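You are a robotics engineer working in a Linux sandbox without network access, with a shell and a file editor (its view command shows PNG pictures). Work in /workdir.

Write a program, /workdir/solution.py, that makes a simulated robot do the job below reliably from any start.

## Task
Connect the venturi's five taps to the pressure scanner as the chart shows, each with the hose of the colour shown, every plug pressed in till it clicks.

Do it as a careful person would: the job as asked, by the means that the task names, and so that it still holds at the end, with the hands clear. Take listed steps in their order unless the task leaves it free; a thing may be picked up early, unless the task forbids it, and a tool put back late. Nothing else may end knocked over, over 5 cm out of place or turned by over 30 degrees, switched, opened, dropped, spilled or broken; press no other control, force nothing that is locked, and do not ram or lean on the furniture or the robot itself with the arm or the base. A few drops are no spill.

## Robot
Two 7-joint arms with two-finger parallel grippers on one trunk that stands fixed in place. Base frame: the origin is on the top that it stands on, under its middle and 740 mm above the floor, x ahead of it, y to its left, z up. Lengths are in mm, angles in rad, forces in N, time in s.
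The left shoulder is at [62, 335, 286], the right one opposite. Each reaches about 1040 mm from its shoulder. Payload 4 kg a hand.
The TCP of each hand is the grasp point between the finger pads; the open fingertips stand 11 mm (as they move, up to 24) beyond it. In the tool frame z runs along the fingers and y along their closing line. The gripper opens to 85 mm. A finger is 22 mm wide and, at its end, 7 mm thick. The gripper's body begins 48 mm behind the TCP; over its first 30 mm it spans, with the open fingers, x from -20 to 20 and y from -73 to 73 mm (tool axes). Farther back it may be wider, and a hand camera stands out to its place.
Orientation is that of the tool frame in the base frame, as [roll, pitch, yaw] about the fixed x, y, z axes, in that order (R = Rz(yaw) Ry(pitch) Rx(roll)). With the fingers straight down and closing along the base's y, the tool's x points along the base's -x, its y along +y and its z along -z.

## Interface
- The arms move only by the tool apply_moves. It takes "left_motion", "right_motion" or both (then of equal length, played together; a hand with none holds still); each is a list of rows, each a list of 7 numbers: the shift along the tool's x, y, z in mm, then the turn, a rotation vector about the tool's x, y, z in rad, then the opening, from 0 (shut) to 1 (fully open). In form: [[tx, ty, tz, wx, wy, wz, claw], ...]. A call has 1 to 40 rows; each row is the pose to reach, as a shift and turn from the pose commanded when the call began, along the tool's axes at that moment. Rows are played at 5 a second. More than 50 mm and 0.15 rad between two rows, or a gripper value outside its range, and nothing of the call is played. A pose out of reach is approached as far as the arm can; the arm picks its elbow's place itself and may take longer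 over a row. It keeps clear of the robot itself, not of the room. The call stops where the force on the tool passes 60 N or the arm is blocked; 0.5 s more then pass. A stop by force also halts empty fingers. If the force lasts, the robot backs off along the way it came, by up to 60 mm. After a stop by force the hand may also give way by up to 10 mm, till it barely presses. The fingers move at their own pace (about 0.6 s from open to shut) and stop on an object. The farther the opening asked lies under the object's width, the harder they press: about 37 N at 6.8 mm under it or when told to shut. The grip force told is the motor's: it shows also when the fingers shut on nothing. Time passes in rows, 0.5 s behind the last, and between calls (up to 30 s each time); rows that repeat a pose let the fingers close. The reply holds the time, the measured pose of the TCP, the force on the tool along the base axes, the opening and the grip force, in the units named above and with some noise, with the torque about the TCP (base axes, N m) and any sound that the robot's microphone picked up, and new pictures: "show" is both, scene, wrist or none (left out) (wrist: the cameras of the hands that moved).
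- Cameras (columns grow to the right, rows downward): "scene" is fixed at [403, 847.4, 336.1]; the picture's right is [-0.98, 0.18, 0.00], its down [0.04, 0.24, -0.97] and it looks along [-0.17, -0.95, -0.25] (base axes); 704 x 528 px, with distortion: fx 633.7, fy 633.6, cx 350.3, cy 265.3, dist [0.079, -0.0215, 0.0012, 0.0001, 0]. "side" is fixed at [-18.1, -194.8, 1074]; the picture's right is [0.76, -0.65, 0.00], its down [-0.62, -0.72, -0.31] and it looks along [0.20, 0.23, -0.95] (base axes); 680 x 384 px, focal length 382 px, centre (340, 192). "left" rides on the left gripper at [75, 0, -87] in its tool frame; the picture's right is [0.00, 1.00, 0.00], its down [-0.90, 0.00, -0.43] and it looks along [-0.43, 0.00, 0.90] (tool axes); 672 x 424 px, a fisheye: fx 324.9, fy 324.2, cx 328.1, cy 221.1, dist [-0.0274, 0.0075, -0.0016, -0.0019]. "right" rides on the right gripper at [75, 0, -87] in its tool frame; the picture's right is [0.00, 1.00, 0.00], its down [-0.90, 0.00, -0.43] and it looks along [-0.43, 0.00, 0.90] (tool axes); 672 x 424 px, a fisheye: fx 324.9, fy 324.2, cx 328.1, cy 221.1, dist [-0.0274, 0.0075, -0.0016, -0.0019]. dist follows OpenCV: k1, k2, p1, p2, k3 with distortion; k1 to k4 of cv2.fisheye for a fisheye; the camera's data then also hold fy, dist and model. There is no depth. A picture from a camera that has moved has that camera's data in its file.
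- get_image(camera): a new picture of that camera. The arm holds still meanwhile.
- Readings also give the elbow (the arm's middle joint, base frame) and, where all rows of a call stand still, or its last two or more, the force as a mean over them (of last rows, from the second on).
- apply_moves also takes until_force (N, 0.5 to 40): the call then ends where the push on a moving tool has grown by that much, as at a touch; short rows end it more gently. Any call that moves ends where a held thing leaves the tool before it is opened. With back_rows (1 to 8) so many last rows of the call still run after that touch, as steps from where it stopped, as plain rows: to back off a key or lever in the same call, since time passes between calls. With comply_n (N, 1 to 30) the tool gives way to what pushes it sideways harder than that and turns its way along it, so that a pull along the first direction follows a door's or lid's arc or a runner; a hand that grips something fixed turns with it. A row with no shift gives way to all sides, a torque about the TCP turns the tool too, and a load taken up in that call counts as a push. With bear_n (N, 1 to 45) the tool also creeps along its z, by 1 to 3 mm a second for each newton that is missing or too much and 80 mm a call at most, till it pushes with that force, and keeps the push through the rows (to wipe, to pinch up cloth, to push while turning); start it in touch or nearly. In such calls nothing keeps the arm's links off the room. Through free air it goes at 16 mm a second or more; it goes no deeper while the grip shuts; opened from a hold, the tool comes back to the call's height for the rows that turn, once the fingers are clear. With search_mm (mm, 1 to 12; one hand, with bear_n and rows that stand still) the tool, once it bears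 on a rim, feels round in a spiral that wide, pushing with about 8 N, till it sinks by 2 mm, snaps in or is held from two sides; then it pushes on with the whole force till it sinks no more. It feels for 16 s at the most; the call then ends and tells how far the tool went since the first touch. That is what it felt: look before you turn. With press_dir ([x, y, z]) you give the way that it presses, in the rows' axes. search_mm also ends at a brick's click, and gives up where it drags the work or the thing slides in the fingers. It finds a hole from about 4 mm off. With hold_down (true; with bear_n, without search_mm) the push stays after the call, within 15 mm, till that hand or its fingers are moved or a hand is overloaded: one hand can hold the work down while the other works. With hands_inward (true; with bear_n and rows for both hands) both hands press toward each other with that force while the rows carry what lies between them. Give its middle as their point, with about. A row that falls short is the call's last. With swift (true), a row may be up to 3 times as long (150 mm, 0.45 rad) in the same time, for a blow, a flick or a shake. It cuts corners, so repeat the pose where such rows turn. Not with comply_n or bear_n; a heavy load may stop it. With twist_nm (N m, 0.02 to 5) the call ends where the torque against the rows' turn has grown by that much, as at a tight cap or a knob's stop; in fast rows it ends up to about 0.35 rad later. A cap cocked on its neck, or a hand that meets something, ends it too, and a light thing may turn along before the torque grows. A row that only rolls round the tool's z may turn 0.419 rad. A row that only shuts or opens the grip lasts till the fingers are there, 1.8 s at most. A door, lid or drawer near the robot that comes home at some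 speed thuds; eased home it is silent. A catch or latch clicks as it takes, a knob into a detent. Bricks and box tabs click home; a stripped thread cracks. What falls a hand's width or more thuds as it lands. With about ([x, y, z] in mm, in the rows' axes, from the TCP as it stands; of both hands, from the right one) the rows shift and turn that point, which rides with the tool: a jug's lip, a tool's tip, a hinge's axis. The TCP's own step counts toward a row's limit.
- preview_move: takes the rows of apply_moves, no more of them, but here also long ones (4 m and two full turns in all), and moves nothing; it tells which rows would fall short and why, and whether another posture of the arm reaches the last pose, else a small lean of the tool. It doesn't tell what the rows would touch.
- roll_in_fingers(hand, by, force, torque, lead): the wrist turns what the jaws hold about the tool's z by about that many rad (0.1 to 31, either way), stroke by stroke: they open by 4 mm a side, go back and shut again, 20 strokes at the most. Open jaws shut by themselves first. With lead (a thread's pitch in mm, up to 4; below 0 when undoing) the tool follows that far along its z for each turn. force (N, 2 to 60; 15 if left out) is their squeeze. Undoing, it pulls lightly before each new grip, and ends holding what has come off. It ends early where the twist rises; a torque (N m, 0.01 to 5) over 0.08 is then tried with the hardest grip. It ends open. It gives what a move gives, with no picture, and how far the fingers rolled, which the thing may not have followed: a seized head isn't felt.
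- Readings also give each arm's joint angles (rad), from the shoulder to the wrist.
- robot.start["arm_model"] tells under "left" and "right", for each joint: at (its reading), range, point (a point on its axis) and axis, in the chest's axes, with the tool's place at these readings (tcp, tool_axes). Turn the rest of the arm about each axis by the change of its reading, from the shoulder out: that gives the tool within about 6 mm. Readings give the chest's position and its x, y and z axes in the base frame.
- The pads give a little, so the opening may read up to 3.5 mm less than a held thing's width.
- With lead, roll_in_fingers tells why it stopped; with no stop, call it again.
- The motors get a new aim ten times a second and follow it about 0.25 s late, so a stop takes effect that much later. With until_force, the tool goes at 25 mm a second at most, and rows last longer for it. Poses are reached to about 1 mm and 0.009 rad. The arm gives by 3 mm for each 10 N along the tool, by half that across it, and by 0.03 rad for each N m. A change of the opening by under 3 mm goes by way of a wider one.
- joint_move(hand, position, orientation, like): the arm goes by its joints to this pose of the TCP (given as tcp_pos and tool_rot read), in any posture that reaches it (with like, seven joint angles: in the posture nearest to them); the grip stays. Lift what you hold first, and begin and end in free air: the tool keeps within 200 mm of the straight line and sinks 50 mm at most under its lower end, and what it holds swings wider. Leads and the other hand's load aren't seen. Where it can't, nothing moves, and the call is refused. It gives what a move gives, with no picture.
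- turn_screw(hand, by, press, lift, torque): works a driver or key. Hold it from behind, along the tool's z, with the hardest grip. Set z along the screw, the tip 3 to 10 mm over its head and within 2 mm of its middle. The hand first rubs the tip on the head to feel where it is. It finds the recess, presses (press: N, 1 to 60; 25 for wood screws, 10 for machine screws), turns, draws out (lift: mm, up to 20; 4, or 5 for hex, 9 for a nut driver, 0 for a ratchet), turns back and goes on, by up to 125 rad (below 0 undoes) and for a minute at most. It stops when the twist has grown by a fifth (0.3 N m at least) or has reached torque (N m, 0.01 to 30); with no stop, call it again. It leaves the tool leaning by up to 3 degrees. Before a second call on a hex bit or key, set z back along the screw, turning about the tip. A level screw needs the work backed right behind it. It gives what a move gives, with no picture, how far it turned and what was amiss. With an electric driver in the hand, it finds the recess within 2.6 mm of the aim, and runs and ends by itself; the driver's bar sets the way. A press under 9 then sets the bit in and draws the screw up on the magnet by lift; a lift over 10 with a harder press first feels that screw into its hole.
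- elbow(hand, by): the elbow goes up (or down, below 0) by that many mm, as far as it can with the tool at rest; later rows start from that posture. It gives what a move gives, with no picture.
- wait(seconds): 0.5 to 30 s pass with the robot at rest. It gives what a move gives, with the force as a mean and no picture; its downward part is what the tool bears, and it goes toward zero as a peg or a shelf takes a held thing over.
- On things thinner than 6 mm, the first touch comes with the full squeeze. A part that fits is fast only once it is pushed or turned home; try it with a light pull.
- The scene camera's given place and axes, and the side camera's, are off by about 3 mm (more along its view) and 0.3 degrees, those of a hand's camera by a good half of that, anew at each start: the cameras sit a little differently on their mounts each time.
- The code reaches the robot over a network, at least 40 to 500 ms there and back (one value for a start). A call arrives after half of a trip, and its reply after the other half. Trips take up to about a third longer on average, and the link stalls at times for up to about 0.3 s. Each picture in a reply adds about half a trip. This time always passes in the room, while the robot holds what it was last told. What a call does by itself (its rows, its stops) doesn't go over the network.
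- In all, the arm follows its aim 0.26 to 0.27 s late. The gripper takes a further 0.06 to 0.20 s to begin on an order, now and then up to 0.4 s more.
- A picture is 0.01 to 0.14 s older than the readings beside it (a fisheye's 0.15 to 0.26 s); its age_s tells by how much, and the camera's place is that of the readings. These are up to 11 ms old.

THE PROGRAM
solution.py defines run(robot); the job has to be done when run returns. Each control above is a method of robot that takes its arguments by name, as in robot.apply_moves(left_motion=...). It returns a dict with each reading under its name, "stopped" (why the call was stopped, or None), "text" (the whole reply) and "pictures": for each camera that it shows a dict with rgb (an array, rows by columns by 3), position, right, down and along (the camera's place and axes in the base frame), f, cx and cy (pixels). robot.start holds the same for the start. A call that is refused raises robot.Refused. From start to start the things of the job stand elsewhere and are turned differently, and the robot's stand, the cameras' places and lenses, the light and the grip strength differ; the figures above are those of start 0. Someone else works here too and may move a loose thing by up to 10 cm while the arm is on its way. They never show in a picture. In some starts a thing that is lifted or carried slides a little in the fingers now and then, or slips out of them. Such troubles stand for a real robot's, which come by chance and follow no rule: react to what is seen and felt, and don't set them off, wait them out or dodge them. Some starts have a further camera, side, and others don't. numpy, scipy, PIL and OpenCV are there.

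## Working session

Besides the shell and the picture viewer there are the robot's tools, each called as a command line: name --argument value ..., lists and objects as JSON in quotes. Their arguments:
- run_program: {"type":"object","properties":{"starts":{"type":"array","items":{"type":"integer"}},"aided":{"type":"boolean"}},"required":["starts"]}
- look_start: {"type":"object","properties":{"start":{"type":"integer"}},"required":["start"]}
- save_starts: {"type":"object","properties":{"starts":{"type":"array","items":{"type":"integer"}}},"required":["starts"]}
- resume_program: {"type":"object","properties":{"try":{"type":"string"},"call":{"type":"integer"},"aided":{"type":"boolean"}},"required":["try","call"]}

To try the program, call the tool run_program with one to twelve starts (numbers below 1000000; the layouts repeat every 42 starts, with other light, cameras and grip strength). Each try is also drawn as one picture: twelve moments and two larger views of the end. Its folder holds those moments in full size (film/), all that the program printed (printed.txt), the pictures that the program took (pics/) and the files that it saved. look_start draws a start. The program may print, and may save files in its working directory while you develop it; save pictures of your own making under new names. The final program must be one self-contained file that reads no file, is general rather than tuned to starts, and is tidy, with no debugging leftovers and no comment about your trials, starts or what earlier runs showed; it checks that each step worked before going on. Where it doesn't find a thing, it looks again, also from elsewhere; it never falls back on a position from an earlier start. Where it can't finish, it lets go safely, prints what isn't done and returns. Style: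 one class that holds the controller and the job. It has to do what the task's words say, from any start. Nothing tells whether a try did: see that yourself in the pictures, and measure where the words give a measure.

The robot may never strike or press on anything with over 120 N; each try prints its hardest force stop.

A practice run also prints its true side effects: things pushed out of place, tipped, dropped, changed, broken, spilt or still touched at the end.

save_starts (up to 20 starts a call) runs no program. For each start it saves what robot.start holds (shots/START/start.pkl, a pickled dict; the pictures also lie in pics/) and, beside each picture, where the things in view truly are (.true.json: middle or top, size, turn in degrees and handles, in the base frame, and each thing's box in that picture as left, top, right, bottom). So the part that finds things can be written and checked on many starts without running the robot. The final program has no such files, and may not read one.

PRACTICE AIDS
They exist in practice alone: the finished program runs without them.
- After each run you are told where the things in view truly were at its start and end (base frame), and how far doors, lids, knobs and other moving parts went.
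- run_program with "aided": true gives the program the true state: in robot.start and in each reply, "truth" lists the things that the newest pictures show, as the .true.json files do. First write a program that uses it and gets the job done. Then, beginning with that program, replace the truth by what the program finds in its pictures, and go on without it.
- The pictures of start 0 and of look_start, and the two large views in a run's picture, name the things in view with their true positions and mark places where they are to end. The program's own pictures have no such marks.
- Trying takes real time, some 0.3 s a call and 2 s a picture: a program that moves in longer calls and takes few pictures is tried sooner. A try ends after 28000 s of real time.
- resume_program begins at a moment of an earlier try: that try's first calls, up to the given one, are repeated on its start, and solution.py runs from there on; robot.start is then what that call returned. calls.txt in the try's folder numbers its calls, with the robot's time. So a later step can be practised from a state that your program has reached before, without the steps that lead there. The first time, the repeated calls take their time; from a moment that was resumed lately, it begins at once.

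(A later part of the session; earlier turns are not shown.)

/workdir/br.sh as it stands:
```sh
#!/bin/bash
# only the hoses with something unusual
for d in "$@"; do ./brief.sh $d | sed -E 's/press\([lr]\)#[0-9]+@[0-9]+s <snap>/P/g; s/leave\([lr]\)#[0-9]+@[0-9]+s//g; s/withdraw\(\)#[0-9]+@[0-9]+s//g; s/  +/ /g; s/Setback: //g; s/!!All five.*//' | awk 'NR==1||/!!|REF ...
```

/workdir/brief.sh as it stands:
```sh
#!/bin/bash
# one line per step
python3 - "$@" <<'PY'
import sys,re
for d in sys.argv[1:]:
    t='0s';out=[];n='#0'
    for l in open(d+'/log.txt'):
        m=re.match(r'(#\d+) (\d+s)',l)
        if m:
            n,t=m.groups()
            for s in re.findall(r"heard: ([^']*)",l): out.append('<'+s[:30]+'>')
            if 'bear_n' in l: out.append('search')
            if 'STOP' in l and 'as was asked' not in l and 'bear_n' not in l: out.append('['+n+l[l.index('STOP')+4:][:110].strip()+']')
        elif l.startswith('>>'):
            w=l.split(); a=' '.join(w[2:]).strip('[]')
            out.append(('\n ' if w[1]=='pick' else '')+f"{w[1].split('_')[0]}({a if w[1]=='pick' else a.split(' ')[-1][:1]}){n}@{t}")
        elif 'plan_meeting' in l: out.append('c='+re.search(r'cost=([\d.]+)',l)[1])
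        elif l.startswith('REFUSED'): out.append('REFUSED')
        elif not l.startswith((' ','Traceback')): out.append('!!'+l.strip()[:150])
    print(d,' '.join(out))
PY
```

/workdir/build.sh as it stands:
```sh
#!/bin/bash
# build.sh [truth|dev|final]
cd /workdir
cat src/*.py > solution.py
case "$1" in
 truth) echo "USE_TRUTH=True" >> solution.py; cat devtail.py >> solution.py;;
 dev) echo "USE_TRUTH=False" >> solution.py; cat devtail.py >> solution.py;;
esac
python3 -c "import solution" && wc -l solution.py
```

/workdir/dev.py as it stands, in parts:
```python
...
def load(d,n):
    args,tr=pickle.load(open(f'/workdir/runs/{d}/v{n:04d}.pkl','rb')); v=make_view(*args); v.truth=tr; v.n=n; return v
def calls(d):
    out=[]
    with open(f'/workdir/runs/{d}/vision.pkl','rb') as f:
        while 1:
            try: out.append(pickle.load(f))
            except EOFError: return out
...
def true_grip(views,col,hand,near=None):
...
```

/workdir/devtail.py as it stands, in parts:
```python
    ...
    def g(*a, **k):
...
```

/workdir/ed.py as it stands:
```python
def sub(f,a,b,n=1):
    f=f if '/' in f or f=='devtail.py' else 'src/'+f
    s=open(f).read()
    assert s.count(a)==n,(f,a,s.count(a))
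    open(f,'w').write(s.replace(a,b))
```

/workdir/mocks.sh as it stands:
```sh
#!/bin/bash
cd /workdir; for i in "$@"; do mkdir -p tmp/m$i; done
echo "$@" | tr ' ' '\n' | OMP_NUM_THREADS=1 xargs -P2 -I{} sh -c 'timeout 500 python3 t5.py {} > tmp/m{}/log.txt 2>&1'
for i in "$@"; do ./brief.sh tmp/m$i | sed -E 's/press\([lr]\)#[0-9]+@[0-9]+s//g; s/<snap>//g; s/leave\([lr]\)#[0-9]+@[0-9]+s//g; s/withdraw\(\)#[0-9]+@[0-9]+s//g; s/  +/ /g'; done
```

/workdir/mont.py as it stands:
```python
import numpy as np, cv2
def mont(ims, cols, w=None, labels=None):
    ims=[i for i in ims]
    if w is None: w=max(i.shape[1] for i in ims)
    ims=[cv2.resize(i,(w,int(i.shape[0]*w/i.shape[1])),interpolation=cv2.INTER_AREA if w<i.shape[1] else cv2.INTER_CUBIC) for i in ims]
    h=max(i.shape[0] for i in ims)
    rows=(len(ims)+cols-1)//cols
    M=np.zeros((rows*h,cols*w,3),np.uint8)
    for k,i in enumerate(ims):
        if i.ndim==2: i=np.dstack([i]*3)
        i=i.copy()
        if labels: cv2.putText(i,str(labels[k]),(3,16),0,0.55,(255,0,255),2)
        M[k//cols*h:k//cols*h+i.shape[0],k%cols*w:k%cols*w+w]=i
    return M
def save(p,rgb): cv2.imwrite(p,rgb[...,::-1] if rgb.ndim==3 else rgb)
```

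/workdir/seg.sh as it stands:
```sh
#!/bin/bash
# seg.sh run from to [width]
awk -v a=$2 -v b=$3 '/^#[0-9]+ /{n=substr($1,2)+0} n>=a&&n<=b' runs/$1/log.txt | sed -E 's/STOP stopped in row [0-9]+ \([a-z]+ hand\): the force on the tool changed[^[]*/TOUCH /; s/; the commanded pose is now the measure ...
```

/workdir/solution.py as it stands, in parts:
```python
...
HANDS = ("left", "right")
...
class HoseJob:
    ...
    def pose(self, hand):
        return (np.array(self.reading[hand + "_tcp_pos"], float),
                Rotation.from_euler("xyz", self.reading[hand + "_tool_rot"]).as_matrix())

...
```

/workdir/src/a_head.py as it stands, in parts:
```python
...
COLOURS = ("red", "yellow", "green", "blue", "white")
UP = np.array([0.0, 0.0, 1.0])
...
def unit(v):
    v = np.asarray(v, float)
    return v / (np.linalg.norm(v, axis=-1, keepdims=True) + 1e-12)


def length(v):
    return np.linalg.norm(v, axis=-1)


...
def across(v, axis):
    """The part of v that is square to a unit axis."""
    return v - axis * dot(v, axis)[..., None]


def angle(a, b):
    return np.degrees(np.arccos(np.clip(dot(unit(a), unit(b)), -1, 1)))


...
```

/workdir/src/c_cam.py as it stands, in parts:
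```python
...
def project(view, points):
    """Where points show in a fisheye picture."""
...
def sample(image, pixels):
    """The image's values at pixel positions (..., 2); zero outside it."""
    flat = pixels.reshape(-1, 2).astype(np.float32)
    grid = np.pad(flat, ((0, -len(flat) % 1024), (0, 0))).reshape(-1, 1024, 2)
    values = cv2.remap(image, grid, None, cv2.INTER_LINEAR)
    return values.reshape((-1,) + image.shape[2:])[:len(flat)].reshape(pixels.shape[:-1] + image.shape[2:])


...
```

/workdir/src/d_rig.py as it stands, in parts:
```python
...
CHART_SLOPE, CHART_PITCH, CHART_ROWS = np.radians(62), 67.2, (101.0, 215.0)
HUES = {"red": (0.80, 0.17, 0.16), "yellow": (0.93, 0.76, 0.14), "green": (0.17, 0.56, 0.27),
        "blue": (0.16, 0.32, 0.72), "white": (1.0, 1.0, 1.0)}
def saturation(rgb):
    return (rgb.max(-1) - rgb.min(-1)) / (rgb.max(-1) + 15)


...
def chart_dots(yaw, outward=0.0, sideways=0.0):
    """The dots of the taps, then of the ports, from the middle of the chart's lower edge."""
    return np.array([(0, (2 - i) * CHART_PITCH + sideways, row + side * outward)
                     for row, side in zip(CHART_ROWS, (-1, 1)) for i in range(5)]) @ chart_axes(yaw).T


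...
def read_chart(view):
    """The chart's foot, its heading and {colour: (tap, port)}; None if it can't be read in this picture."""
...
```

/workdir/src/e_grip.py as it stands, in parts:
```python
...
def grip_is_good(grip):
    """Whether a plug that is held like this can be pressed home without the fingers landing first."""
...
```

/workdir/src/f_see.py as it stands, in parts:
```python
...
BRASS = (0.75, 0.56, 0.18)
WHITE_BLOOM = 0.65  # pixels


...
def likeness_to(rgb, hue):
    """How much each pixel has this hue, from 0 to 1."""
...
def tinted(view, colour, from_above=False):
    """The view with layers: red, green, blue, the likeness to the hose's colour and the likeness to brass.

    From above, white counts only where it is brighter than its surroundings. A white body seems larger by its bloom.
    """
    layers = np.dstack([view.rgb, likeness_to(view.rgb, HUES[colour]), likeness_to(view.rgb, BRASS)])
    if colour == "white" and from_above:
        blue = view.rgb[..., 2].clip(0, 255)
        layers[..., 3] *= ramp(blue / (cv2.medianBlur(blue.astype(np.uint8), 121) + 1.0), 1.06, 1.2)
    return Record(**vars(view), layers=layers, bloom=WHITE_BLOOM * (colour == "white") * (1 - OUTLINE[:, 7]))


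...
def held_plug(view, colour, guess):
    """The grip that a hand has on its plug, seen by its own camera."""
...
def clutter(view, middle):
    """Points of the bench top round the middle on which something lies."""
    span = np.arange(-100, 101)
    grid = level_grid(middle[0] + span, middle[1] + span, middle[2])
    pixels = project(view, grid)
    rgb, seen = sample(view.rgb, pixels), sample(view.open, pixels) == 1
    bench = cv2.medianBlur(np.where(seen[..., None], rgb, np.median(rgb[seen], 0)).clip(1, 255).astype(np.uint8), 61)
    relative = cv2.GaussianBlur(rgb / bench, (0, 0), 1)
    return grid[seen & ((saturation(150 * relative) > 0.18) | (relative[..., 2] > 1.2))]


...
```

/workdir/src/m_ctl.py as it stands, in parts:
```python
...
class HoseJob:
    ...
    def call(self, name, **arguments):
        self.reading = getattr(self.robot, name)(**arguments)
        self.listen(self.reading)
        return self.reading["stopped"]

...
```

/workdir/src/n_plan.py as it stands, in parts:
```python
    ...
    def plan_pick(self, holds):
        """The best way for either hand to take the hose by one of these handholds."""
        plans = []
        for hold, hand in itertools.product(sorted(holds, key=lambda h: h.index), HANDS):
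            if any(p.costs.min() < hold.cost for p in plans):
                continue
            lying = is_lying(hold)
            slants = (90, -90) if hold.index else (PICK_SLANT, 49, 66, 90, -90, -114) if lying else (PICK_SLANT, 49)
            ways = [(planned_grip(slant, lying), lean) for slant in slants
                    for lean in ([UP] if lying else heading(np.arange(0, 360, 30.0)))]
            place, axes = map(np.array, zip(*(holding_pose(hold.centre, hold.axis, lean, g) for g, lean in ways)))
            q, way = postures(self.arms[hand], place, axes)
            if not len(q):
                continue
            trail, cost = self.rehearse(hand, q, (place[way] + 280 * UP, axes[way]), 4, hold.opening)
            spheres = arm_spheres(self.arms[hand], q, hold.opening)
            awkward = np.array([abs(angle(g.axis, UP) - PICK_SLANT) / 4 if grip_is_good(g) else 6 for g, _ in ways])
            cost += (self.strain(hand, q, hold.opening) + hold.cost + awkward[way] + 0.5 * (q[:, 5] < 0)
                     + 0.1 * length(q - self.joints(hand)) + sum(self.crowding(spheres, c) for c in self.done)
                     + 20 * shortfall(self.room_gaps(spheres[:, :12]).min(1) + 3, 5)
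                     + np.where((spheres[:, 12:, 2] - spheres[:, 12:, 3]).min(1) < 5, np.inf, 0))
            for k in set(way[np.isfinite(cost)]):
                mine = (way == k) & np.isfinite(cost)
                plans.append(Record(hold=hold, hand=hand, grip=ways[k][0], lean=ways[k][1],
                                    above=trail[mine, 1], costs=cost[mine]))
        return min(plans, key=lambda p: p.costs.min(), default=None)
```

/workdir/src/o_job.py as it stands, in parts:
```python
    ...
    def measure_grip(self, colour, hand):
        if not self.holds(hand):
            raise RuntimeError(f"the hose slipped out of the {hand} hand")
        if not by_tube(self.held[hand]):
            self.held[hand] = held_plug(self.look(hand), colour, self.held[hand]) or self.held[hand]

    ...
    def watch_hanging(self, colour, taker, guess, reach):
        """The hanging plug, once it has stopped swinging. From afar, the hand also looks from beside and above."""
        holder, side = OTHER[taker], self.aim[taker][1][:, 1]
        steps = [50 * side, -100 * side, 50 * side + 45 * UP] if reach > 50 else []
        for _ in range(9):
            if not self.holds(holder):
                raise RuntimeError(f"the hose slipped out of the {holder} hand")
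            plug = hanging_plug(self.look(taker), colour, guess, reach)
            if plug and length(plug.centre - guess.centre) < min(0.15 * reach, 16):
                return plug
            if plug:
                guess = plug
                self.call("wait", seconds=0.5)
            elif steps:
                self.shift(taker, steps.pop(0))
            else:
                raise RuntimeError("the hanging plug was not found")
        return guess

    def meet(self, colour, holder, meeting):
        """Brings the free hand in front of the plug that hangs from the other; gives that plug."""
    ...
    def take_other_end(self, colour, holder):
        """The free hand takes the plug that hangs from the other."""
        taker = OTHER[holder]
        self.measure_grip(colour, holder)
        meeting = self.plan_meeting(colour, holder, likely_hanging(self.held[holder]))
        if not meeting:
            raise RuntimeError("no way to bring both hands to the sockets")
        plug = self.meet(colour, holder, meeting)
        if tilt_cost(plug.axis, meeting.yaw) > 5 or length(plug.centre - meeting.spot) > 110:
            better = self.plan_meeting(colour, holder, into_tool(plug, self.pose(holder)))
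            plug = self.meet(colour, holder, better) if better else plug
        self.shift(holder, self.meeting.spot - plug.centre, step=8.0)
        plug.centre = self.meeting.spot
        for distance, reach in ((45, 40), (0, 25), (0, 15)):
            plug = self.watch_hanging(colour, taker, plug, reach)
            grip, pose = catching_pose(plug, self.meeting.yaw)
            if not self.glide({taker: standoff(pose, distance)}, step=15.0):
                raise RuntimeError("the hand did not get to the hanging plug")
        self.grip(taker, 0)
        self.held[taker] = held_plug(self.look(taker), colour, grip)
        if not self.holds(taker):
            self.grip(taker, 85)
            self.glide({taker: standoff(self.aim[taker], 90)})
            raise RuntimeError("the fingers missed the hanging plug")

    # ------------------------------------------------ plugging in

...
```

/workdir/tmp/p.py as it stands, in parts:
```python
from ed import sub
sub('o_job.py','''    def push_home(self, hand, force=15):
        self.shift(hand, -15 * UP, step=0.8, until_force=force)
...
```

View /workdir/tmp/a.png

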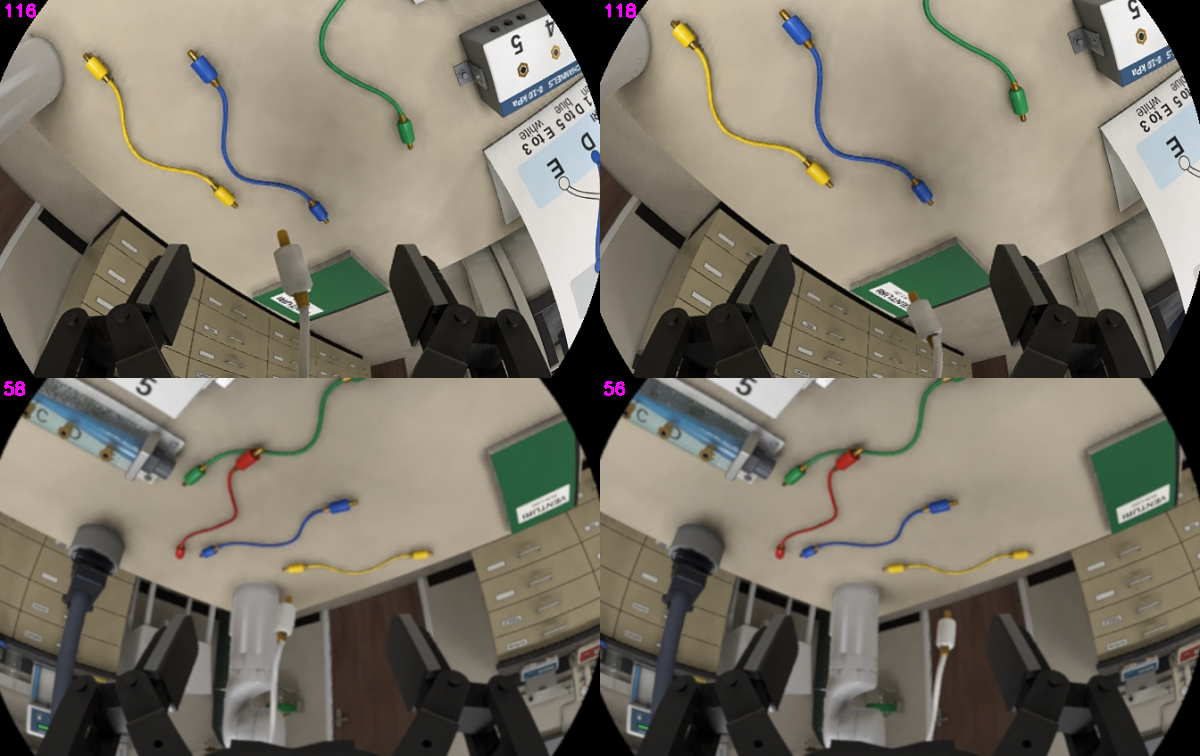

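```bash
cd /workdir && python3 - <<'E'
from ed import sub
sub('d_rig.py','"green": (0.17, 0.56, 0.27)','"green": (0.23, 0.56, 0.27)')
sub('f_see.py','''    return grid[seen & ((saturation(150 * relative) > 0.18) | (relative[..., 2] > 1.2))]
''','''    whiter = relative[..., 2] > np.maximum(1.2, 1.07 * relative[..., 0])
    return grid[seen & ((saturation(150 * relative) > 0.18) | whiter)]
''')
sub('f_see.py','''WHITE_BLOOM = 0.65  # pixels
''','''BENCH_GLOW = np.float32([1.025, 1.0, 0.95])  # the tint that the bench throws on what is held above it
WHITE_BLOOM = 0.65  # pixels
''')
sub('f_see.py','''    layers = np.dstack([view.rgb, likeness_to(view.rgb, HUES[colour]), likeness_to(view.rgb, BRASS)])
''','''    light = BENCH_GLOW if colour == "white" and not from_above else 1
    layers = np.dstack([view.rgb, likeness_to(view.rgb / light, HUES[colour]), likeness_to(view.rgb, BRASS)])
''')
sub('o_job.py','''        steps = [50 * side, -100 * side, 50 * side + 45 * UP] if reach > 50 else []
        for _ in range(9):''','''        steps = [50 * side, -100 * side, 50 * side + 45 * UP] if reach > 50 else []
        swing = []
        for _ in range(9):''')
sub('o_job.py','''                guess = plug
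                self.call("wait", seconds=0.5)''','''                guess = plug
                swing.append([plug.centre, plug.axis])
                self.call("wait", seconds=0.5)''')
sub('o_job.py','''                raise RuntimeError("the hanging plug was not found")
        return guess
''','''                raise RuntimeError("the hanging plug was not found")
        centre, axis = np.mean(swing, 0)
        return Record(centre=centre, axis=unit(axis))
''')
sub('o_job.py','''        """The hanging plug, once it has stopped swinging. From afar, the hand also looks from beside and above."""''',
'''        """The hanging plug at rest, else the middle of its swing. From afar, it also looks from beside and above."""''')
sub('o_job.py','''            raise RuntimeError("the fingers missed the hanging plug")
''','''            raise RuntimeError("the fingers missed the hanging plug")
        self.measure_grip(colour, holder)
''')
sub('n_plan.py','0.5 * (q[:, 5] < 0)','1.0 * (q[:, 5] < 0)')
E
./build.sh dev; cat > e17.py <<'E'
from dev import *
import dev
R=[];C=[]
for d in sorted(glob.glob('runs/01[578]_start*')):
    d=d[5:]
    for name,a,r in calls(d):
        if name=='held_plug' and a[1]=='white':
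            v=load(d,a[0][1]); x=held_plug(v,*a[1:])
            row=[r.score if r else 0,x.score if x else 0,length(x.centre-r.centre) if x and r else 0,angle(x.axis,r.axis) if x and r else 0]
            R.append(row)
            if min(row[:2])<0.5 or row[2]>1: print(d,a[0][1],np.array(row))
        if name=='read_chart':
            v=load(d,a[0][1]); x=read_chart(v)
            if not x or not r or x[2]!=r[2]: print('chart',d,a[0][1],x,r)
            else:
                s=sample(cv2.GaussianBlur(v.rgb,(0,0),1.2),project(v,x[0]+chart_dots(x[1])))
                ap=angle(s[:,None],np.array([HUES[c] for c in COLOURS])); C.append([max(ap[x[2][c][0],i],ap[5+x[2][c][1],i]) for i,c in enumerate(COLOURS)])
v=np.array(R); print(len(v)); print(np.c_[v.min(0),np.median(v,0),v.max(0)]); print(len(C),np.max(C,0),np.median(C,0))
E
time python3 e17.py
```

```text
1640 solution.py
015_start0 164 [0.51 0.59 1.37 1.18]
015_start2 191 [0.54 0.6  1.77 1.14]
015_start2 194 [0.46 0.53 1.29 0.95]
015_start4 71 [0.55 0.57 1.26 0.83]
015_start6 133 [0.56 0.61 1.26 1.31]
018_start26 155 [0.59 0.66 1.39 1.45]
018_start44 133 [0.56 0.61 1.74 1.5 ]
018_start44 137 [0.59 0.65 1.11 0.94]
018_start54 159 [0.5  0.58 0.74 0.6 ]
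018_start65 74 [0.55 0.6  1.28 1.61]
182
[[0.46 0.66 0.79]
 [0.53 0.65 0.77]
 [0.01 0.25 1.77]
 [0.   0.23 1.61]]
180 [12.84  5.66  7.66  7.47  6.13] [2.57 3.89 5.47 1.95 0.84]
real	1m43.583s
user	1m41.046s
sys	0m2.003s
```

```bash
cd /workdir && cat > e17.py <<'E'
from dev import *
import dev
R=[]
for d in sorted(glob.glob('runs/01[57]_start*')):
    d=d[5:]
    for name,a,r in calls(d):
        if name=='held_plug' and a[1] in('white','green'):
            v=load(d,a[0][1]); x=held_plug(v,*a[1:])
            try: t=true_grip([v],a[1],v.hand)
            except IndexError: continue
            if t and r and x and grip_is_good(r):
                e=lambda g: across(g.centre+22*g.axis-t.centre-22*t.axis,t.axis)@np.cross([0,1,0],t.axis)
                R.append([a[1]=='white',e(r),e(x)])
                if length(x.centre-r.centre)>1: print(d,a[0][1],np.array(R[-1]))
R=np.array(R)
for k in(0,1):
    v=R[R[:,0]==k,1:]; print(len(v),v.mean(0),v.std(0),np.abs(v).max(0))
E
time python3 e17.py; ./mocks.sh 0 5
```

```text
015_start0 164 [ 1.   -0.56 -1.39]
015_start14 248 [ 0.   -0.04  0.94]
015_start14 251 [ 0.   -1.   -0.15]
015_start2 191 [ 1.   -0.25 -1.42]
015_start2 194 [ 1.    0.46 -0.36]
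015_start3 260 [ 0.   -1.21 -0.43]
015_start4 71 [ 1.   -2.15 -2.97]
015_start4 251 [0.   0.73 1.43]
015_start6 133 [1.   1.82 1.1 ]
017_start22 230 [ 0.   -2.39 -1.73]
017_start23 334 [ 0.   -0.81 -0.21]
127 [-0.25  0.06] [0.84 0.78] [2.42 2.23]
121 [0.05 0.07] [0.97 0.97] [2.62 2.97]
tmp/m0 
 pick(red)#29@39s take(l)#47@57s c=0.42 plug(r)#62@68s let(l)#62@68s take(r)#67@68s c=3.66 plug(r)#81@79s let(r)#81@79s take(l)#86@79s c=4.44 plug(r)#100@87s 
 pick(white)#123@95s take(l)#140@107s c=0.99 plug(w)#157@123s 
 pick(yellow)#181@133s take(r)#199@149s c=0.34 plug(y)#213@157s let(r)#213@157s take(l)#218@157s c=2.13 plug(y)#233@167s 
 pick(green)#259@182s take(r)#274@191s c=0.22 plug(g)#287@197s let(r)#287@197s take(l)#292@197s c=0.94 plug(g)#308@210s 
 pick(blue)#332@220s take(l)#349@234s c=3.60 plug(b)#364@244s check()#382@244s plugged()#382@244s !!All five hoses are connected.
tmp/m5 
 pick(red)#33@48s take(l)#49@59s c=4.81 plug(r)#65@73s 
 pick(white)#88@81s take(l)#106@95s c=0.76 plug(w)#123@111s 
 pick(yellow)#147@122s take(r)#164@136s c=1.99 plug(y)#181@153s 
 pick(green)#206@165s take(l)#223@179s c=0.89 plug(g)#238@189s 
 pick(blue)#262@200s take(r)#277@208s c=0.66 plug(b)#291@216s let(r)#291@216s take(l)#296@216s c=2.12 plug(b)#309@223s check()#327@223s plugged()#327@223s !!All five hoses are connected.
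real	0m37.736s
user	0m35.159s
sys	0m2.687s
```

```bash
cd /workdir && cp -r src old/src020 && ./build.sh dev && cat > sliptail.py <<'E'

SIM_CAP, REAL_CAP = 2200, 6000
_call2 = HoseJob.call
def call_slip(self, name, **kw):
    r = _call2(self, name, **kw)
    if not hasattr(self, 'slips'):
        self.slips = 0; self.rs = np.random.default_rng(int(abs(self.robot.start['left_tcp_pos'][0]) * 10))
    hs = [h for h in HANDS if (h + '_motion' in kw or kw.get('hand') == h) and self.held[h] and self.claw[h] == 0 and self.pose(h)[0][2] > 100]
    if hs and self.slips < 3 and self.rs.random() < 0.09:
        h = hs[self.rs.integers(len(hs))]; self.slips += 1
        print('Setback: EMULATED SLIP', h, self.pose(h)[0].round())
        _call2(self, 'apply_moves', **{h + '_motion': [[0, 0, 0, 0, 0, 0, 0.33]] * 5 + [[0, 0, 0, 0, 0, 0, 0]] * 3})
        return 'slipped'
    return r
HoseJob.call = call_slip
E
cat sliptail.py >> solution.py; python3 -c "import solution"
```

```text
1640 solution.py
```

run_program --starts '[45,46,47,48,52,53,55,56]' --aided true

```text
start 45: the program ran to its end; ended at 1124 s after 621 calls; force stops 0; side effects: none; picture: runs/020_start45/film.png
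truly, at the start (base frame, mm): red pressure hose middle [430.0, -46.0, 4.0]; red hose plug middle [325.0, 8.0, 8.0], turned -104.0 degrees; red hose plug middle [547.0, -48.0, 8.0], turned -104.0 degrees; yellow pressure hose middle [226.0, -288.0, 4.0]; yellow hose plug middle [122.0, -234.0, 8.0], turned -104.0 degrees; yellow hose plug middle [343.0, -291.0, 8.0], turned -104.0 degrees; green pressure hose middle [357.0, -59.0, 8.0]; green hose plug middle [244.0, -26.0, 8.0], turned -93.0 degrees; green hose plug middle [473.0, -40.0, 8.0], turned -95.0 degrees; blue pressure hose middle [311.0, -250.0, 4.0]; blue hose plug middle [195.0, -232.0, 8.0], turned -86.0 degrees; blue hose plug middle [423.0, -214.0, 8.0], turned -86.0 degrees; white pressure hose middle [378.0, -134.0, 4.0]; white hose plug middle [261.0, -121.0, 8.0], turned -83.0 degrees; white hose plug middle [488.0, -94.0, 8.0], turned -83.0 degrees; venturi logbook middle [628.0, -290.0, 7.0], turned -177.0 degrees
truly, at the end (base frame, mm): red pressure hose middle [314.0, 273.0, 115.0]; red hose plug middle [255.0, 320.0, 57.0], turned -40.0 degrees; red hose plug middle [375.0, 265.0, 55.0], turned -79.0 degrees; yellow pressure hose middle [329.0, 220.0, 103.0]; yellow hose plug middle [375.0, 155.0, 55.0], turned 48.0 degrees; yellow hose plug middle [255.0, 264.0, 57.0], turned -17.0 degrees; green pressure hose middle [326.0, 251.0, 106.0]; green hose plug middle [255.0, 210.0, 57.0], turned -53.0 degrees; green hose plug middle [375.0, 320.0, 55.0], turned -111.0 degrees; blue pressure hose middle [309.0, 113.0, 109.0]; blue hose plug middle [255.0, 155.0, 57.0], turned 10.0 degrees; blue hose plug middle [375.0, 100.0, 55.0], turned -127.0 degrees; white pressure hose middle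 [327.0, 140.0, 104.0]; white hose plug middle [256.0, 100.0, 57.0], turned -43.0 degrees; white hose plug middle [375.0, 210.0, 55.0], turned -108.0 degrees; cell thumb nut middle [310.0, 665.0, 8.0], turned -90.0 degrees

start 46: the program ran to its end; ended at 1409 s after 626 calls; force stops 0; side effects: none; picture: runs/020_start46/film.png
truly, at the start (base frame, mm): red pressure hose middle [236.0, -266.0, 4.0]; red hose plug middle [119.0, -256.0, 8.0], turned -82.0 degrees; red hose plug middle [345.0, -223.0, 8.0], turned -81.0 degrees; yellow pressure hose middle [245.0, -376.0, 4.0]; yellow hose plug middle [157.0, -299.0, 8.0], turned -118.0 degrees; yellow hose plug middle [358.0, -406.0, 8.0], turned -118.0 degrees; green pressure hose middle [203.0, -63.0, 4.0]; green hose plug middle [99.0, -11.0, 8.0], turned -104.0 degrees; green hose plug middle [321.0, -64.0, 8.0], turned -104.0 degrees; blue pressure hose middle [411.0, -262.0, 4.0]; blue hose plug middle [294.0, -275.0, 8.0], turned -70.0 degrees; blue hose plug middle [509.0, -199.0, 8.0], turned -70.0 degrees; white pressure hose middle [366.0, -169.0, 4.0]; white hose plug middle [249.0, -167.0, 8.0], turned -77.0 degrees; white hose plug middle [471.0, -118.0, 8.0], turned -77.0 degrees; venturi logbook middle [628.0, -340.0, 7.0], turned -177.0 degrees
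truly, at the end (base frame, mm): red pressure hose middle [299.0, 230.0, 98.0]; red hose plug middle [375.0, 215.0, 55.0], turned 120.0 degrees; red hose plug middle [255.0, 271.0, 57.0], turned -104.0 degrees; yellow pressure hose middle [325.0, 165.0, 103.0]; yellow hose plug middle [375.0, 105.0, 55.0], turned 36.0 degrees; yellow hose plug middle [255.0, 215.0, 57.0], turned -42.0 degrees; green pressure hose middle [324.0, 198.0, 102.0]; green hose plug middle [255.0, 160.0, 57.0], turned -80.0 degrees; green hose plug middle [375.0, 270.0, 55.0], turned -97.0 degrees; blue pressure hose middle [318.0, 101.0, 107.0]; blue hose plug middle [375.0, 50.0, 55.0], turned 142.0 degrees; blue hose plug middle [255.0, 105.0, 57.0], turned 105.0 degrees; white pressure hose middle [303.0, 120.0, 101.0]; white hose plug middle [375.0, 160.0, 56.0], turned 148.0 degrees; white hose plug middle [255.0, 50.0, 57.0], turned 68.0 degrees; cell thumb nut middle [310.0, 615.0, 8.0], turned -90.0 degrees

start 47: the program ran to its end; ended at 2033 s after 908 calls; force stops 0; side effects: none; picture: runs/020_start47/film.png
truly, at the start (base frame, mm): red pressure hose middle [187.0, -124.0, 5.0]; red hose plug middle [70.0, -109.0, 8.0], turned -83.0 degrees; red hose plug middle [296.0, -84.0, 8.0], turned -82.0 degrees; yellow pressure hose middle [323.0, -371.0, 4.0]; yellow hose plug middle [211.0, -339.0, 8.0], turned -93.0 degrees; yellow hose plug middle [438.0, -350.0, 8.0], turned -93.0 degrees; green pressure hose middle [294.0, -104.0, 4.0]; green hose plug middle [186.0, -57.0, 8.0], turned -100.0 degrees; green hose plug middle [411.0, -97.0, 8.0], turned -100.0 degrees; blue pressure hose middle [292.0, -312.0, 4.0]; blue hose plug middle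 [178.0, -283.0, 8.0], turned -91.0 degrees; blue hose plug middle [406.0, -287.0, 8.0], turned -91.0 degrees; white pressure hose middle [177.0, -208.0, 4.0]; white hose plug middle [71.0, -160.0, 8.0], turned -101.0 degrees; white hose plug middle [294.0, -203.0, 8.0], turned -101.0 degrees; hose chart middle [553.0, 193.0, 133.0], turned -89.0 degrees
truly, at the end (base frame, mm): red pressure hose middle [295.0, 231.0, 105.0]; red hose plug middle [255.0, 270.0, 57.0], turned 137.0 degrees; red hose plug middle [375.0, 215.0, 55.0], turned -179.0 degrees; yellow pressure hose middle [327.0, 168.0, 106.0]; yellow hose plug middle [255.0, 215.0, 57.0], turned -43.0 degrees; yellow hose plug middle [375.0, 105.0, 55.0], turned 112.0 degrees; green pressure hose middle [327.0, 207.0, 107.0]; green hose plug middle [255.0, 160.0, 57.0], turned 32.0 degrees; green hose plug middle [375.0, 270.0, 55.0], turned -20.0 degrees; blue pressure hose middle [387.0, -135.0, 17.0]; blue hose plug middle [319.0, -184.0, 8.0], turned 51.0 degrees; blue hose plug middle [399.0, -54.0, 10.0], turned -125.0 degrees; white pressure hose middle [300.0, 119.0, 102.0]; white hose plug middle [375.0, 160.0, 55.0], turned 159.0 degrees; white hose plug middle [255.0, 50.0, 57.0], turned 136.0 degrees; cell thumb nut middle [310.0, 615.0, 8.0], turned -90.0 degrees

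start 48: the program ran to its end; ended at 1166 s after 551 calls; force stops 0; side effects: none; picture: runs/020_start48/film.png
truly, at the start (base frame, mm): red pressure hose middle [240.0, -162.0, 4.0]; red hose plug middle [125.0, -139.0, 8.0], turned -88.0 degrees; red hose plug middle [352.0, -132.0, 8.0], turned -88.0 degrees; yellow pressure hose middle [192.0, -302.0, 4.0]; yellow hose plug middle [84.0, -259.0, 8.0], turned -98.0 degrees; yellow hose plug middle [309.0, -293.0, 8.0], turned -98.0 degrees; green pressure hose middle [363.0, -40.0, 4.0]; green hose plug middle [256.0, -6.0, 8.0], turned -96.0 degrees; green hose plug middle [483.0, -29.0, 8.0], turned -96.0 degrees; blue pressure hose middle [117.0, -201.0, 4.0]; blue hose plug middle [33.0, -119.0, 8.0], turned -121.0 degrees; blue hose plug middle [228.0, -237.0, 8.0], turned -121.0 degrees; white pressure hose middle [293.0, -99.0, 4.0]; white hose plug middle [177.0, -85.0, 8.0], turned -84.0 degrees; white hose plug middle [404.0, -60.0, 8.0], turned -83.0 degrees; venturi logbook middle [578.0, -290.0, 7.0], turned -177.0 degrees
truly, at the end (base frame, mm): red pressure hose middle [279.0, 309.0, 92.0]; red hose plug middle [325.0, 265.0, 55.0], turned 28.0 degrees; red hose plug middle [205.0, 320.0, 57.0], turned -18.0 degrees; yellow pressure hose middle [260.0, 216.0, 100.0]; yellow hose plug middle [205.0, 265.0, 57.0], turned 35.0 degrees; yellow hose plug middle [325.0, 155.0, 55.0], turned -151.0 degrees; green pressure hose middle [274.0, 252.0, 105.0]; green hose plug middle [206.0, 210.0, 57.0], turned -73.0 degrees; green hose plug middle [325.0, 320.0, 55.0], turned -97.0 degrees; blue pressure hose middle [272.0, 154.0, 103.0]; blue hose plug middle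 [325.0, 100.0, 55.0], turned 101.0 degrees; blue hose plug middle [205.0, 155.0, 57.0], turned 83.0 degrees; white pressure hose middle [249.0, 169.0, 93.0]; white hose plug middle [325.0, 210.0, 55.0], turned 162.0 degrees; white hose plug middle [205.0, 100.0, 57.0], turned 151.0 degrees; cell thumb nut middle [325.0, 665.0, 8.0], turned -90.0 degrees

start 52: the program ran to its end; ended at 948 s after 452 calls; force stops 0; side effects: none; picture: runs/020_start52/film.png
truly, at the start (base frame, mm): red pressure hose middle [241.0, -160.0, 4.0]; red hose plug middle [126.0, -135.0, 8.0], turned -89.0 degrees; red hose plug middle [354.0, -131.0, 8.0], turned -89.0 degrees; yellow pressure hose middle [253.0, -312.0, 4.0]; yellow hose plug middle [147.0, -262.0, 8.0], turned -102.0 degrees; yellow hose plug middle [370.0, -309.0, 8.0], turned -102.0 degrees; green pressure hose middle [183.0, -109.0, 4.0]; green hose plug middle [67.0, -93.0, 8.0], turned -85.0 degrees; green hose plug middle [294.0, -71.0, 8.0], turned -85.0 degrees; blue pressure hose middle [231.0, -212.0, 4.0]; blue hose plug middle [122.0, -170.0, 8.0], turned -98.0 degrees; blue hose plug middle [348.0, -200.0, 8.0], turned -98.0 degrees; white pressure hose middle [246.0, -47.0, 4.0]; white hose plug middle [129.0, -40.0, 8.0], turned -80.0 degrees; white hose plug middle [354.0, 0.0, 8.0], turned -80.0 degrees; hose chart middle [542.0, 166.0, 133.0], turned -90.0 degrees
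truly, at the end (base frame, mm): red pressure hose middle [280.0, 316.0, 101.0]; red hose plug middle [325.0, 265.0, 55.0], turned 43.0 degrees; red hose plug middle [205.0, 320.0, 57.0], turned 6.0 degrees; yellow pressure hose middle [267.0, 223.0, 105.0]; yellow hose plug middle [325.0, 155.0, 55.0], turned 111.0 degrees; yellow hose plug middle [205.0, 265.0, 57.0], turned 148.0 degrees; green pressure hose middle [276.0, 259.0, 108.0]; green hose plug middle [205.0, 210.0, 57.0], turned 34.0 degrees; green hose plug middle [325.0, 320.0, 55.0], turned -45.0 degrees; blue pressure hose middle [256.0, 103.0, 110.0]; blue hose plug middle [205.0, 155.0, 57.0], turned -68.0 degrees; blue hose plug middle [325.0, 100.0, 55.0], turned -119.0 degrees; white pressure hose middle [257.0, 172.0, 102.0]; white hose plug middle [325.0, 210.0, 55.0], turned 57.0 degrees; white hose plug middle [205.0, 100.0, 57.0], turned 107.0 degrees; orange bar baffle middle [190.0, 700.0, 5.0], turned -100.0 degrees

start 53: the program ran to its end; ended at 1052 s after 498 calls; force stops 0; side effects: none; picture: runs/020_start53/film.png
truly, at the start (base frame, mm): red pressure hose middle [402.0, -212.0, 10.0]; red hose plug middle [303.0, -149.0, 8.0], turned -110.0 degrees; red hose plug middle [518.0, -226.0, 8.0], turned -110.0 degrees; yellow pressure hose middle [259.0, -401.0, 4.0]; yellow hose plug middle [150.0, -358.0, 8.0], turned -98.0 degrees; yellow hose plug middle [376.0, -391.0, 8.0], turned -98.0 degrees; green pressure hose middle [248.0, -116.0, 4.0]; green hose plug middle [135.0, -86.0, 8.0], turned -91.0 degrees; green hose plug middle [363.0, -91.0, 8.0], turned -91.0 degrees; blue pressure hose middle [313.0, -324.0, 4.0]; blue hose plug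 middle [199.0, -298.0, 8.0], turned -89.0 degrees; blue hose plug middle [427.0, -296.0, 8.0], turned -89.0 degrees; white pressure hose middle [312.0, -257.0, 4.0]; white hose plug middle [203.0, -214.0, 8.0], turned -98.0 degrees; white hose plug middle [429.0, -247.0, 8.0], turned -98.0 degrees; hose chart middle [560.0, 116.0, 133.0], turned -98.0 degrees
truly, at the end (base frame, mm): red pressure hose middle [312.0, 165.0, 107.0]; red hose plug middle [255.0, 220.0, 57.0], turned -72.0 degrees; red hose plug middle [375.0, 165.0, 55.0], turned -58.0 degrees; yellow pressure hose middle [303.0, 95.0, 104.0]; yellow hose plug middle [255.0, 165.0, 57.0], turned -85.0 degrees; yellow hose plug middle [375.0, 55.0, 55.0], turned -149.0 degrees; green pressure hose middle [301.0, 175.0, 107.0]; green hose plug middle [375.0, 220.0, 55.0], turned -164.0 degrees; green hose plug middle [256.0, 110.0, 57.0], turned 140.0 degrees; blue pressure hose middle [330.0, 52.0, 106.0]; blue hose plug middle [375.0, 0.0, 55.0], turned 23.0 degrees; blue hose plug middle [255.0, 55.0, 57.0], turned 59.0 degrees; white pressure hose middle [311.0, 60.0, 108.0]; white hose plug middle [375.0, 110.0, 55.0], turned -148.0 degrees; white hose plug middle [255.0, 0.0, 57.0], turned 69.0 degrees; cell thumb nut middle [310.0, 565.0, 8.0], turned -90.0 degrees

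start 55: the program ran to its end; ended at 1127 s after 453 calls; force stops 0; side effects: none; picture: runs/020_start55/film.png
truly, at the start (base frame, mm): red pressure hose middle [247.0, -275.0, 5.0]; red hose plug middle [132.0, -258.0, 8.0], turned -86.0 degrees; red hose plug middle [355.0, -234.0, 8.0], turned -81.0 degrees; yellow pressure hose middle [279.0, -351.0, 4.0]; yellow hose plug middle [162.0, -355.0, 8.0], turned -75.0 degrees; yellow hose plug middle [382.0, -295.0, 8.0], turned -75.0 degrees; green pressure hose middle [271.0, -87.0, 4.0]; green hose plug middle [154.0, -76.0, 8.0], turned -82.0 degrees; green hose plug middle [380.0, -45.0, 8.0], turned -82.0 degrees; blue pressure hose middle [331.0, -235.0, 4.0]; blue hose plug middle [214.0, -220.0, 8.0], turned -84.0 degrees; blue hose plug middle [441.0, -196.0, 8.0], turned -84.0 degrees; white pressure hose middle [389.0, -141.0, 4.0]; white hose plug middle [294.0, -74.0, 8.0], turned -112.0 degrees; white hose plug middle [505.0, -158.0, 8.0], turned -112.0 degrees; venturi logbook middle [628.0, -340.0, 7.0], turned -177.0 degrees
truly, at the end (base frame, mm): red pressure hose middle [317.0, 251.0, 120.0]; red hose plug middle [255.0, 270.0, 57.0], turned 115.0 degrees; red hose plug middle [375.0, 215.0, 55.0], turned 17.0 degrees; yellow pressure hose middle [328.0, 171.0, 104.0]; yellow hose plug middle [255.0, 215.0, 57.0], turned -48.0 degrees; yellow hose plug middle [375.0, 105.0, 55.0], turned 114.0 degrees; green pressure hose middle [328.0, 208.0, 110.0]; green hose plug middle [255.0, 160.0, 57.0], turned 32.0 degrees; green hose plug middle [375.0, 269.0, 55.0], turned -15.0 degrees; blue pressure hose middle [315.0, 103.0, 107.0]; blue hose plug middle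 [375.0, 50.0, 55.0], turned 130.0 degrees; blue hose plug middle [256.0, 105.0, 60.0], turned 151.0 degrees; white pressure hose middle [302.0, 113.0, 86.0]; white hose plug middle [375.0, 160.0, 55.0], turned 155.0 degrees; white hose plug middle [255.0, 50.0, 58.0], turned 149.0 degrees; cell thumb nut middle [310.0, 615.0, 8.0], turned -90.0 degrees

start 56: the program ran to its end; ended at 821 s after 399 calls; force stops 0; side effects: none; picture: runs/020_start56/film.png
truly, at the start (base frame, mm): red pressure hose middle [196.0, -173.0, 5.0]; red hose plug middle [100.0, -105.0, 8.0], turned -112.0 degrees; red hose plug middle [312.0, -193.0, 8.0], turned -113.0 degrees; yellow pressure hose middle [266.0, -304.0, 4.0]; yellow hose plug middle [165.0, -245.0, 8.0], turned -107.0 degrees; yellow hose plug middle [383.0, -311.0, 8.0], turned -107.0 degrees; green pressure hose middle [218.0, -30.0, 4.0]; green hose plug middle [111.0, 17.0, 8.0], turned -100.0 degrees; green hose plug middle [335.0, -23.0, 8.0], turned -100.0 degrees; blue pressure hose middle [297.0, -187.0, 4.0]; blue hose plug middle [185.0, -151.0, 8.0], turned -94.0 degrees; blue hose plug middle [413.0, -168.0, 8.0], turned -94.0 degrees; white pressure hose middle [371.0, -107.0, 4.0]; white hose plug middle [255.0, -98.0, 8.0], turned -81.0 degrees; white hose plug middle [480.0, -62.0, 8.0], turned -81.0 degrees; hose chart middle [544.0, 252.0, 133.0], turned -89.0 degrees
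truly, at the end (base frame, mm): red pressure hose middle [320.0, 309.0, 112.0]; red hose plug middle [375.0, 264.0, 56.0], turned 149.0 degrees; red hose plug middle [255.0, 320.0, 57.0], turned 17.0 degrees; yellow pressure hose middle [309.0, 202.0, 107.0]; yellow hose plug middle [255.0, 265.0, 57.0], turned -35.0 degrees; yellow hose plug middle [375.0, 155.0, 55.0], turned -158.0 degrees; green pressure hose middle [324.0, 252.0, 109.0]; green hose plug middle [255.0, 210.0, 57.0], turned -62.0 degrees; green hose plug middle [375.0, 320.0, 55.0], turned -103.0 degrees; blue pressure hose middle [307.0, 103.0, 112.0]; blue hose plug middle [255.0, 155.0, 57.0], turned -70.0 degrees; blue hose plug middle [375.0, 99.0, 55.0], turned -133.0 degrees; white pressure hose middle [324.0, 138.0, 103.0]; white hose plug middle [255.0, 100.0, 57.0], turned -93.0 degrees; white hose plug middle [375.0, 210.0, 55.0], turned -96.0 degrees; cell thumb nut middle [375.0, 665.0, 8.0], turned -90.0 degrees
```

```bash
cd /workdir; ./br.sh runs/020_start* | cut -c1-1500
```

```text
runs/020_start45 
 pick(red)#35@80s take(r)#49@107s c=0.41 <thud> c=3.35 plug(r)#68@135s let(r)#68@135s take(l)#72@140s c=3.89 !!EMULATED SLIP left [325. -74. 305.] <thud, thud> !!the left arm was stopped on its way 
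 pick(red)#76@148s take(l)#95@186s c=4.31 c=7.93 !!EMULATED SLIP left [496. -40. 309.] <thud, thud> !!the hose slipped out of the left hand 
 pick(red)#116@228s take(r)#133@262s c=3.15 plug(r)#153@290s let(l)#153@290s take(r)#157@293s c=2.16 !!EMULATED SLIP right [ 237. -120. 350.] <thud, thud, thud> !!the right arm was stopped on its way 
 pick(red)#163@307s take(r)#175@325s c=2.52 plug(r)#197@350s let(l)#197@350s take(r)#201@354s c=2.39 plug(r)#223@382s let(l)#223@382s take(r)#227@386s c=2.36 plug(r)#258@421s let(l)#258@421s take(r)#262@425s c=2.68 c=6.23 let(l)#286@465s set(r)#290@469s 
runs/020_start46 
 pick(red)#91@216s take(l)#109@260s c=4.06 !!EMULATED SLIP left [346. 77. 355.] <thud> !!the hose slipped out of the left hand 
 pick(red)#123@292s !!the hose was not found where a hand can take it 
 pick(red)#147@345s !!the hose was not found where a hand can take it 
 pick(red)#168@389s !!the hose was not found where a hand can take it 
 pick(red)#189@431s !!the hose was not found where a hand can take it 
 pick(red)#211@478s !!the hose was not found where a hand can take it 
 pick(yellow)#238@536s take(r)#254@570s c=1.57 !!EMULATED SLIP right [ 220. -310. 296.] <thud, thud> !!the right arm was stopped on its way 
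 pick(red)#436@990s take(r)#457@1034s c=0.32 c=1.61 plug(r)#489@1089s let(r)#489@1089s !!EMULATED SLIP left [400. -67. 301.] <thud, thud> 
 pick(red)#495@1100s take(r)#514@1151s c=0.34 c=1.92 !!the hanging plug was not found take(r)#539@1208s c=0.29 c=1.64 plug(r)#568@1280s let(r)#568@1280s take(l)#573@1287s c=13.03 plug(r)#589@1316s P P check()#607@1364s plugged()#607@1364s 
runs/020_start47 
 pick(green)#220@494s !!EMULATED SLIP left [386. -93. 304.] <thud> !!the hose did not come up with the hand 
 pick(blue)#299@661s take(r)#313@688s c=3.07 plug(b)#329@714s !!EMULATED SLIP left [380. 45. 111.] !!the hands were stopped on their way to the sockets take(r)#336@730s c=0.54 !!EMULATED SLIP right [303. -32. 358.] <thud, thud> !!the right arm was stopped on its way 
 pick(blue)#342@744s take(l)#358@778s c=0.90 plug(b)#380@815s let(l)#380@815s take(r)#385@822s c=5.11 plug(b)#404@858s let(r)#404@858s take(l)#409@864s c=5.40 !!the hanging plug was not found take(l)#430@920s c=4.90 !!the hanging plug was not found set(l)#452@976s 
 pick(blue)#460@1007s take(r)#478@1049s c=5.19 !!the hanging plug was not found take(r)#495@1082s c=4.19 !!the hanging plug was not found set(r)#510@1107s 
 pick(blue)#522@1148s take(l)#538@1179s c=0.54 !!the hanging plug was not found take(l)#551@1201s c=0.28 !!the hanging plug was not found set(l)#563@1216s 
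 pick(blue)#569@1240s take(r)#585@1275s c=3.47 !!the hanging plug was not found take(r)#598@1298s c=3.74 !!the hanging plug was not found set(r)#611@1320s 
 pick(blue)#619@1348s take(l)#635@1380s c=1.16 c=1.05 !!the hanging plug was not found take(l)#661@1458s c=1.09 c=1.55 !!the hanging plug was not found set(l)#697@1550s 
 pick(blue)#714@1627s take(r)#732@1666s c=3.35 c=5.85 !!the hanging plug was not found take(r)#755@1711s c=3.46 REFUSED c=6.26 !!the hanging plug was not found set(r)#784@1764s 
 pick(blue)#792@1793s take(r)#806@1820s c=5.32 REFUSED !!the hanging plug was not found take(r)#820@1852s c=5.25 !!the hanging plug was not found set(r)#834@1874s 
 pick(blue)#842@1905s take(l)#856@1932s c=1.23 c=0.57 !!the hanging plug was not found take(l)#877@1968s c=1.05 c=1.55 !!the hanging plug was not found set(l)#898@2002s !!Not connected: blue !!END ['red', 'white', 'yellow', 'green'] 8 2032.5 3863
runs/020_start48 
 pick(red)#33@74s take(r)#47@100s c=6.10 !!EMULATED SLIP right [ 315. -119. 299.] <thud, thud> !!the right arm was stopped on its way 
 pick(white)#114@251s take(l)#134@297s c=1.53 !!EMULATED SLIP left [ 150. -108. 329.] <thud, thud> !!the left arm was stopped on its way 
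 pick(yellow)#201@447s take(r)#219@488s c=0.33 plug(y)#236@512s let(r)#236@512s take(l)#241@518s c=4.87 plug(y)#261@553s !!EMULATED SLIP left [331. 142. 112.] !!the hands were stopped on their way to the sockets take(r)#268@570s c=8.23 !!the fingers missed the hanging plug set(r)#291@609s 
runs/020_start52 
 pick(red)#31@69s !!EMULATED SLIP left [ 331. -132. 305.] <thud> !!the hose did not come up with the hand 
 pick(white)#112@243s take(l)#131@282s c=2.47 REFUSED !!the fingers missed the hanging plug take(l)#155@334s c=2.44 !!EMULATED SLIP left [393. -69. 351.] <thud, thud> !!the left arm was stopped on its way 
 pick(white)#164@356s take(l)#183@398s c=6.04 REFUSED plug(w)#206@446s P P 
 pick(yellow)#231@504s take(r)#247@536s c=3.42 !!EMULATED SLIP right [ 203. -180. 308.] <thud, thud> !!the right arm was stopped on its way 
runs/020_start53 
 pick(white)#155@337s take(r)#170@364s c=2.68 !!EMULATED SLIP right [ 263. -218. 312.] <thud, thud> !!the right arm was stopped on its way 
 pick(white)#177@384s take(l)#193@418s c=2.36 plug(w)#211@444s !!EMULATED SLIP left [383. 118. 199.] !!the hands were stopped on their way to the sockets set(r)#217@456s 
 pick(white)#223@481s take(r)#240@517s c=2.87 !!EMULATED SLIP right [ 282. -222. 350.] <thud, thud> !!the right arm was stopped on its way 
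 pick(white)#249@543s take(l)#263@572s c=1.36 c=7.80 !!the hanging plug was not found set(l)#280@606s 
 pick(white)#286@629s take(r)#302@662s c=3.46 REFUSED plug(w)#321@703s P P 
runs/020_start55 
 pick(red)#30@77s take(l)#47@117s c=5.12 REFUSED !!EMULATED SLIP left [352. -8. 349.] <thud> !!the left arm was stopped on its way 
 pick(red)#55@142s take(l)#74@192s c=5.57 !!EMULATED SLIP left [352. -8. 349.] <thud, thud> !!the left arm was stopped on its way 
 pick(white)#168@416s !!EMULATED SLIP left [ 478. -155. 304.] <thud> !!the hose did not come up with the hand 
runs/020_start56 
 pick(white)#34@80s !!EMULATED SLIP left [279. -95. 303.] <thud> !!the hose did not come up with the hand 
 pick(blue)#286@590s take(r)#301@618s c=2.81 !!EMULATED SLIP right [ 177. -137. 316.] <thud, thud> !!the right arm was stopped on its way 
 pick(blue)#305@627s !!EMULATED SLIP left [ 276. -181. 305.] <thud, thud> !!the hose did not come up with the hand 
```

```bash
cd /workdir && cat e14.py; ./seg.sh 020_start47 404 520 160 | grep -E "hanging|>>|Setback|held" | head -70
```

```text
# e14.py run:from-to ... : hanging/held fits vs truth
from dev import *
ims=[];labs=[]
for spec in sys.argv[1:]:
    d,r=spec.split(':'); lo,hi=map(int,r.split('-'))
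    for name,a,r in calls(d):
        if name in('hanging_plug','held_plug') and lo<=a[0][1]<=hi:
            v=load(d,a[0][1]); h=v.tools[OTHER[v.hand]][0]
            ts=sorted([np.array(t['centre'])+6*UP for t in tplugs(v,a[1])],key=lambda c:-length(c-h))
            if r and name=='held_plug': r=Record(**vars(out_of_tool(r,v.tools[v.hand])),score=r.score)
            print(d,v.n,name[:4],r and (r.centre.round(),r.axis,round(float(r.score),2)),'true',ts[:1],'tcp',v.tools[v.hand][0].round())
            im=u8(v.rgb)[...,::-1].copy()
            if r:
                for q in outline(v,r.centre[None],r.axis[None])[0][0]: cv2.circle(im,(q*16).astype(int).tolist(),10,(255,0,255),-1,cv2.LINE_AA,4)
            ims.append(im[104:,130:530]); labs.append(v.n)
cv2.imwrite('tmp/a.png',mont(ims,5,280,labs))
 = held_plug {centre=[ 4.59 -0.05 21.42] axis=[ 0.61 -0.02 0.79] score=0.82} 
 = held_plug {centre=[ 7.1 0. 20.86] axis=[ 0.53 -0.01 0.85] score=0.85} 
>> plug_in [blue]
>> let_go [right]
>> take_other_end [blue left]
 = held_plug {centre=[ 4.9 -0.02 20.78] axis=[ 0.59 -0.02 0.81] score=0.84} 
 = hanging_plug None 
 = hanging_plug None 
 = hanging_plug None 
 = hanging_plug None 
Setback: the hanging plug was not found
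>> withdraw []
>> take_other_end [blue left]
 = held_plug {centre=[ 5.28 -0.03 20.03] axis=[ 0.59 -0. 0.8 ] score=0.92} 
 = hanging_plug None 
 = hanging_plug None 
 = hanging_plug None 
 = hanging_plug None 
Setback: the hanging plug was not found
>> withdraw []
>> set_down [left]
>> withdraw []
>> pick [blue]
 = held_plug {centre=[ 1.15 -0.15 23.15] axis=[ 0.55 -0.03 0.83] score=0.90} 
>> take_other_end [blue right]
 = held_plug {centre=[ 1.81 -0.1 22.06] axis=[ 0.53 -0.03 0.84] score=0.91} 
 = hanging_plug None 
 = hanging_plug None 
 = hanging_plug None 
 = hanging_plug None 
Setback: the hanging plug was not found
>> withdraw []
>> take_other_end [blue right]
 = held_plug {centre=[ 0.84 0.04 23.89] axis=[ 0.54 -0.02 0.84] score=0.87} 
 = hanging_plug None 
 = hanging_plug None 
 = hanging_plug None 
 = hanging_plug None 
Setback: the hanging plug was not found
>> withdraw []
>> set_down [right]
>> withdraw []
```

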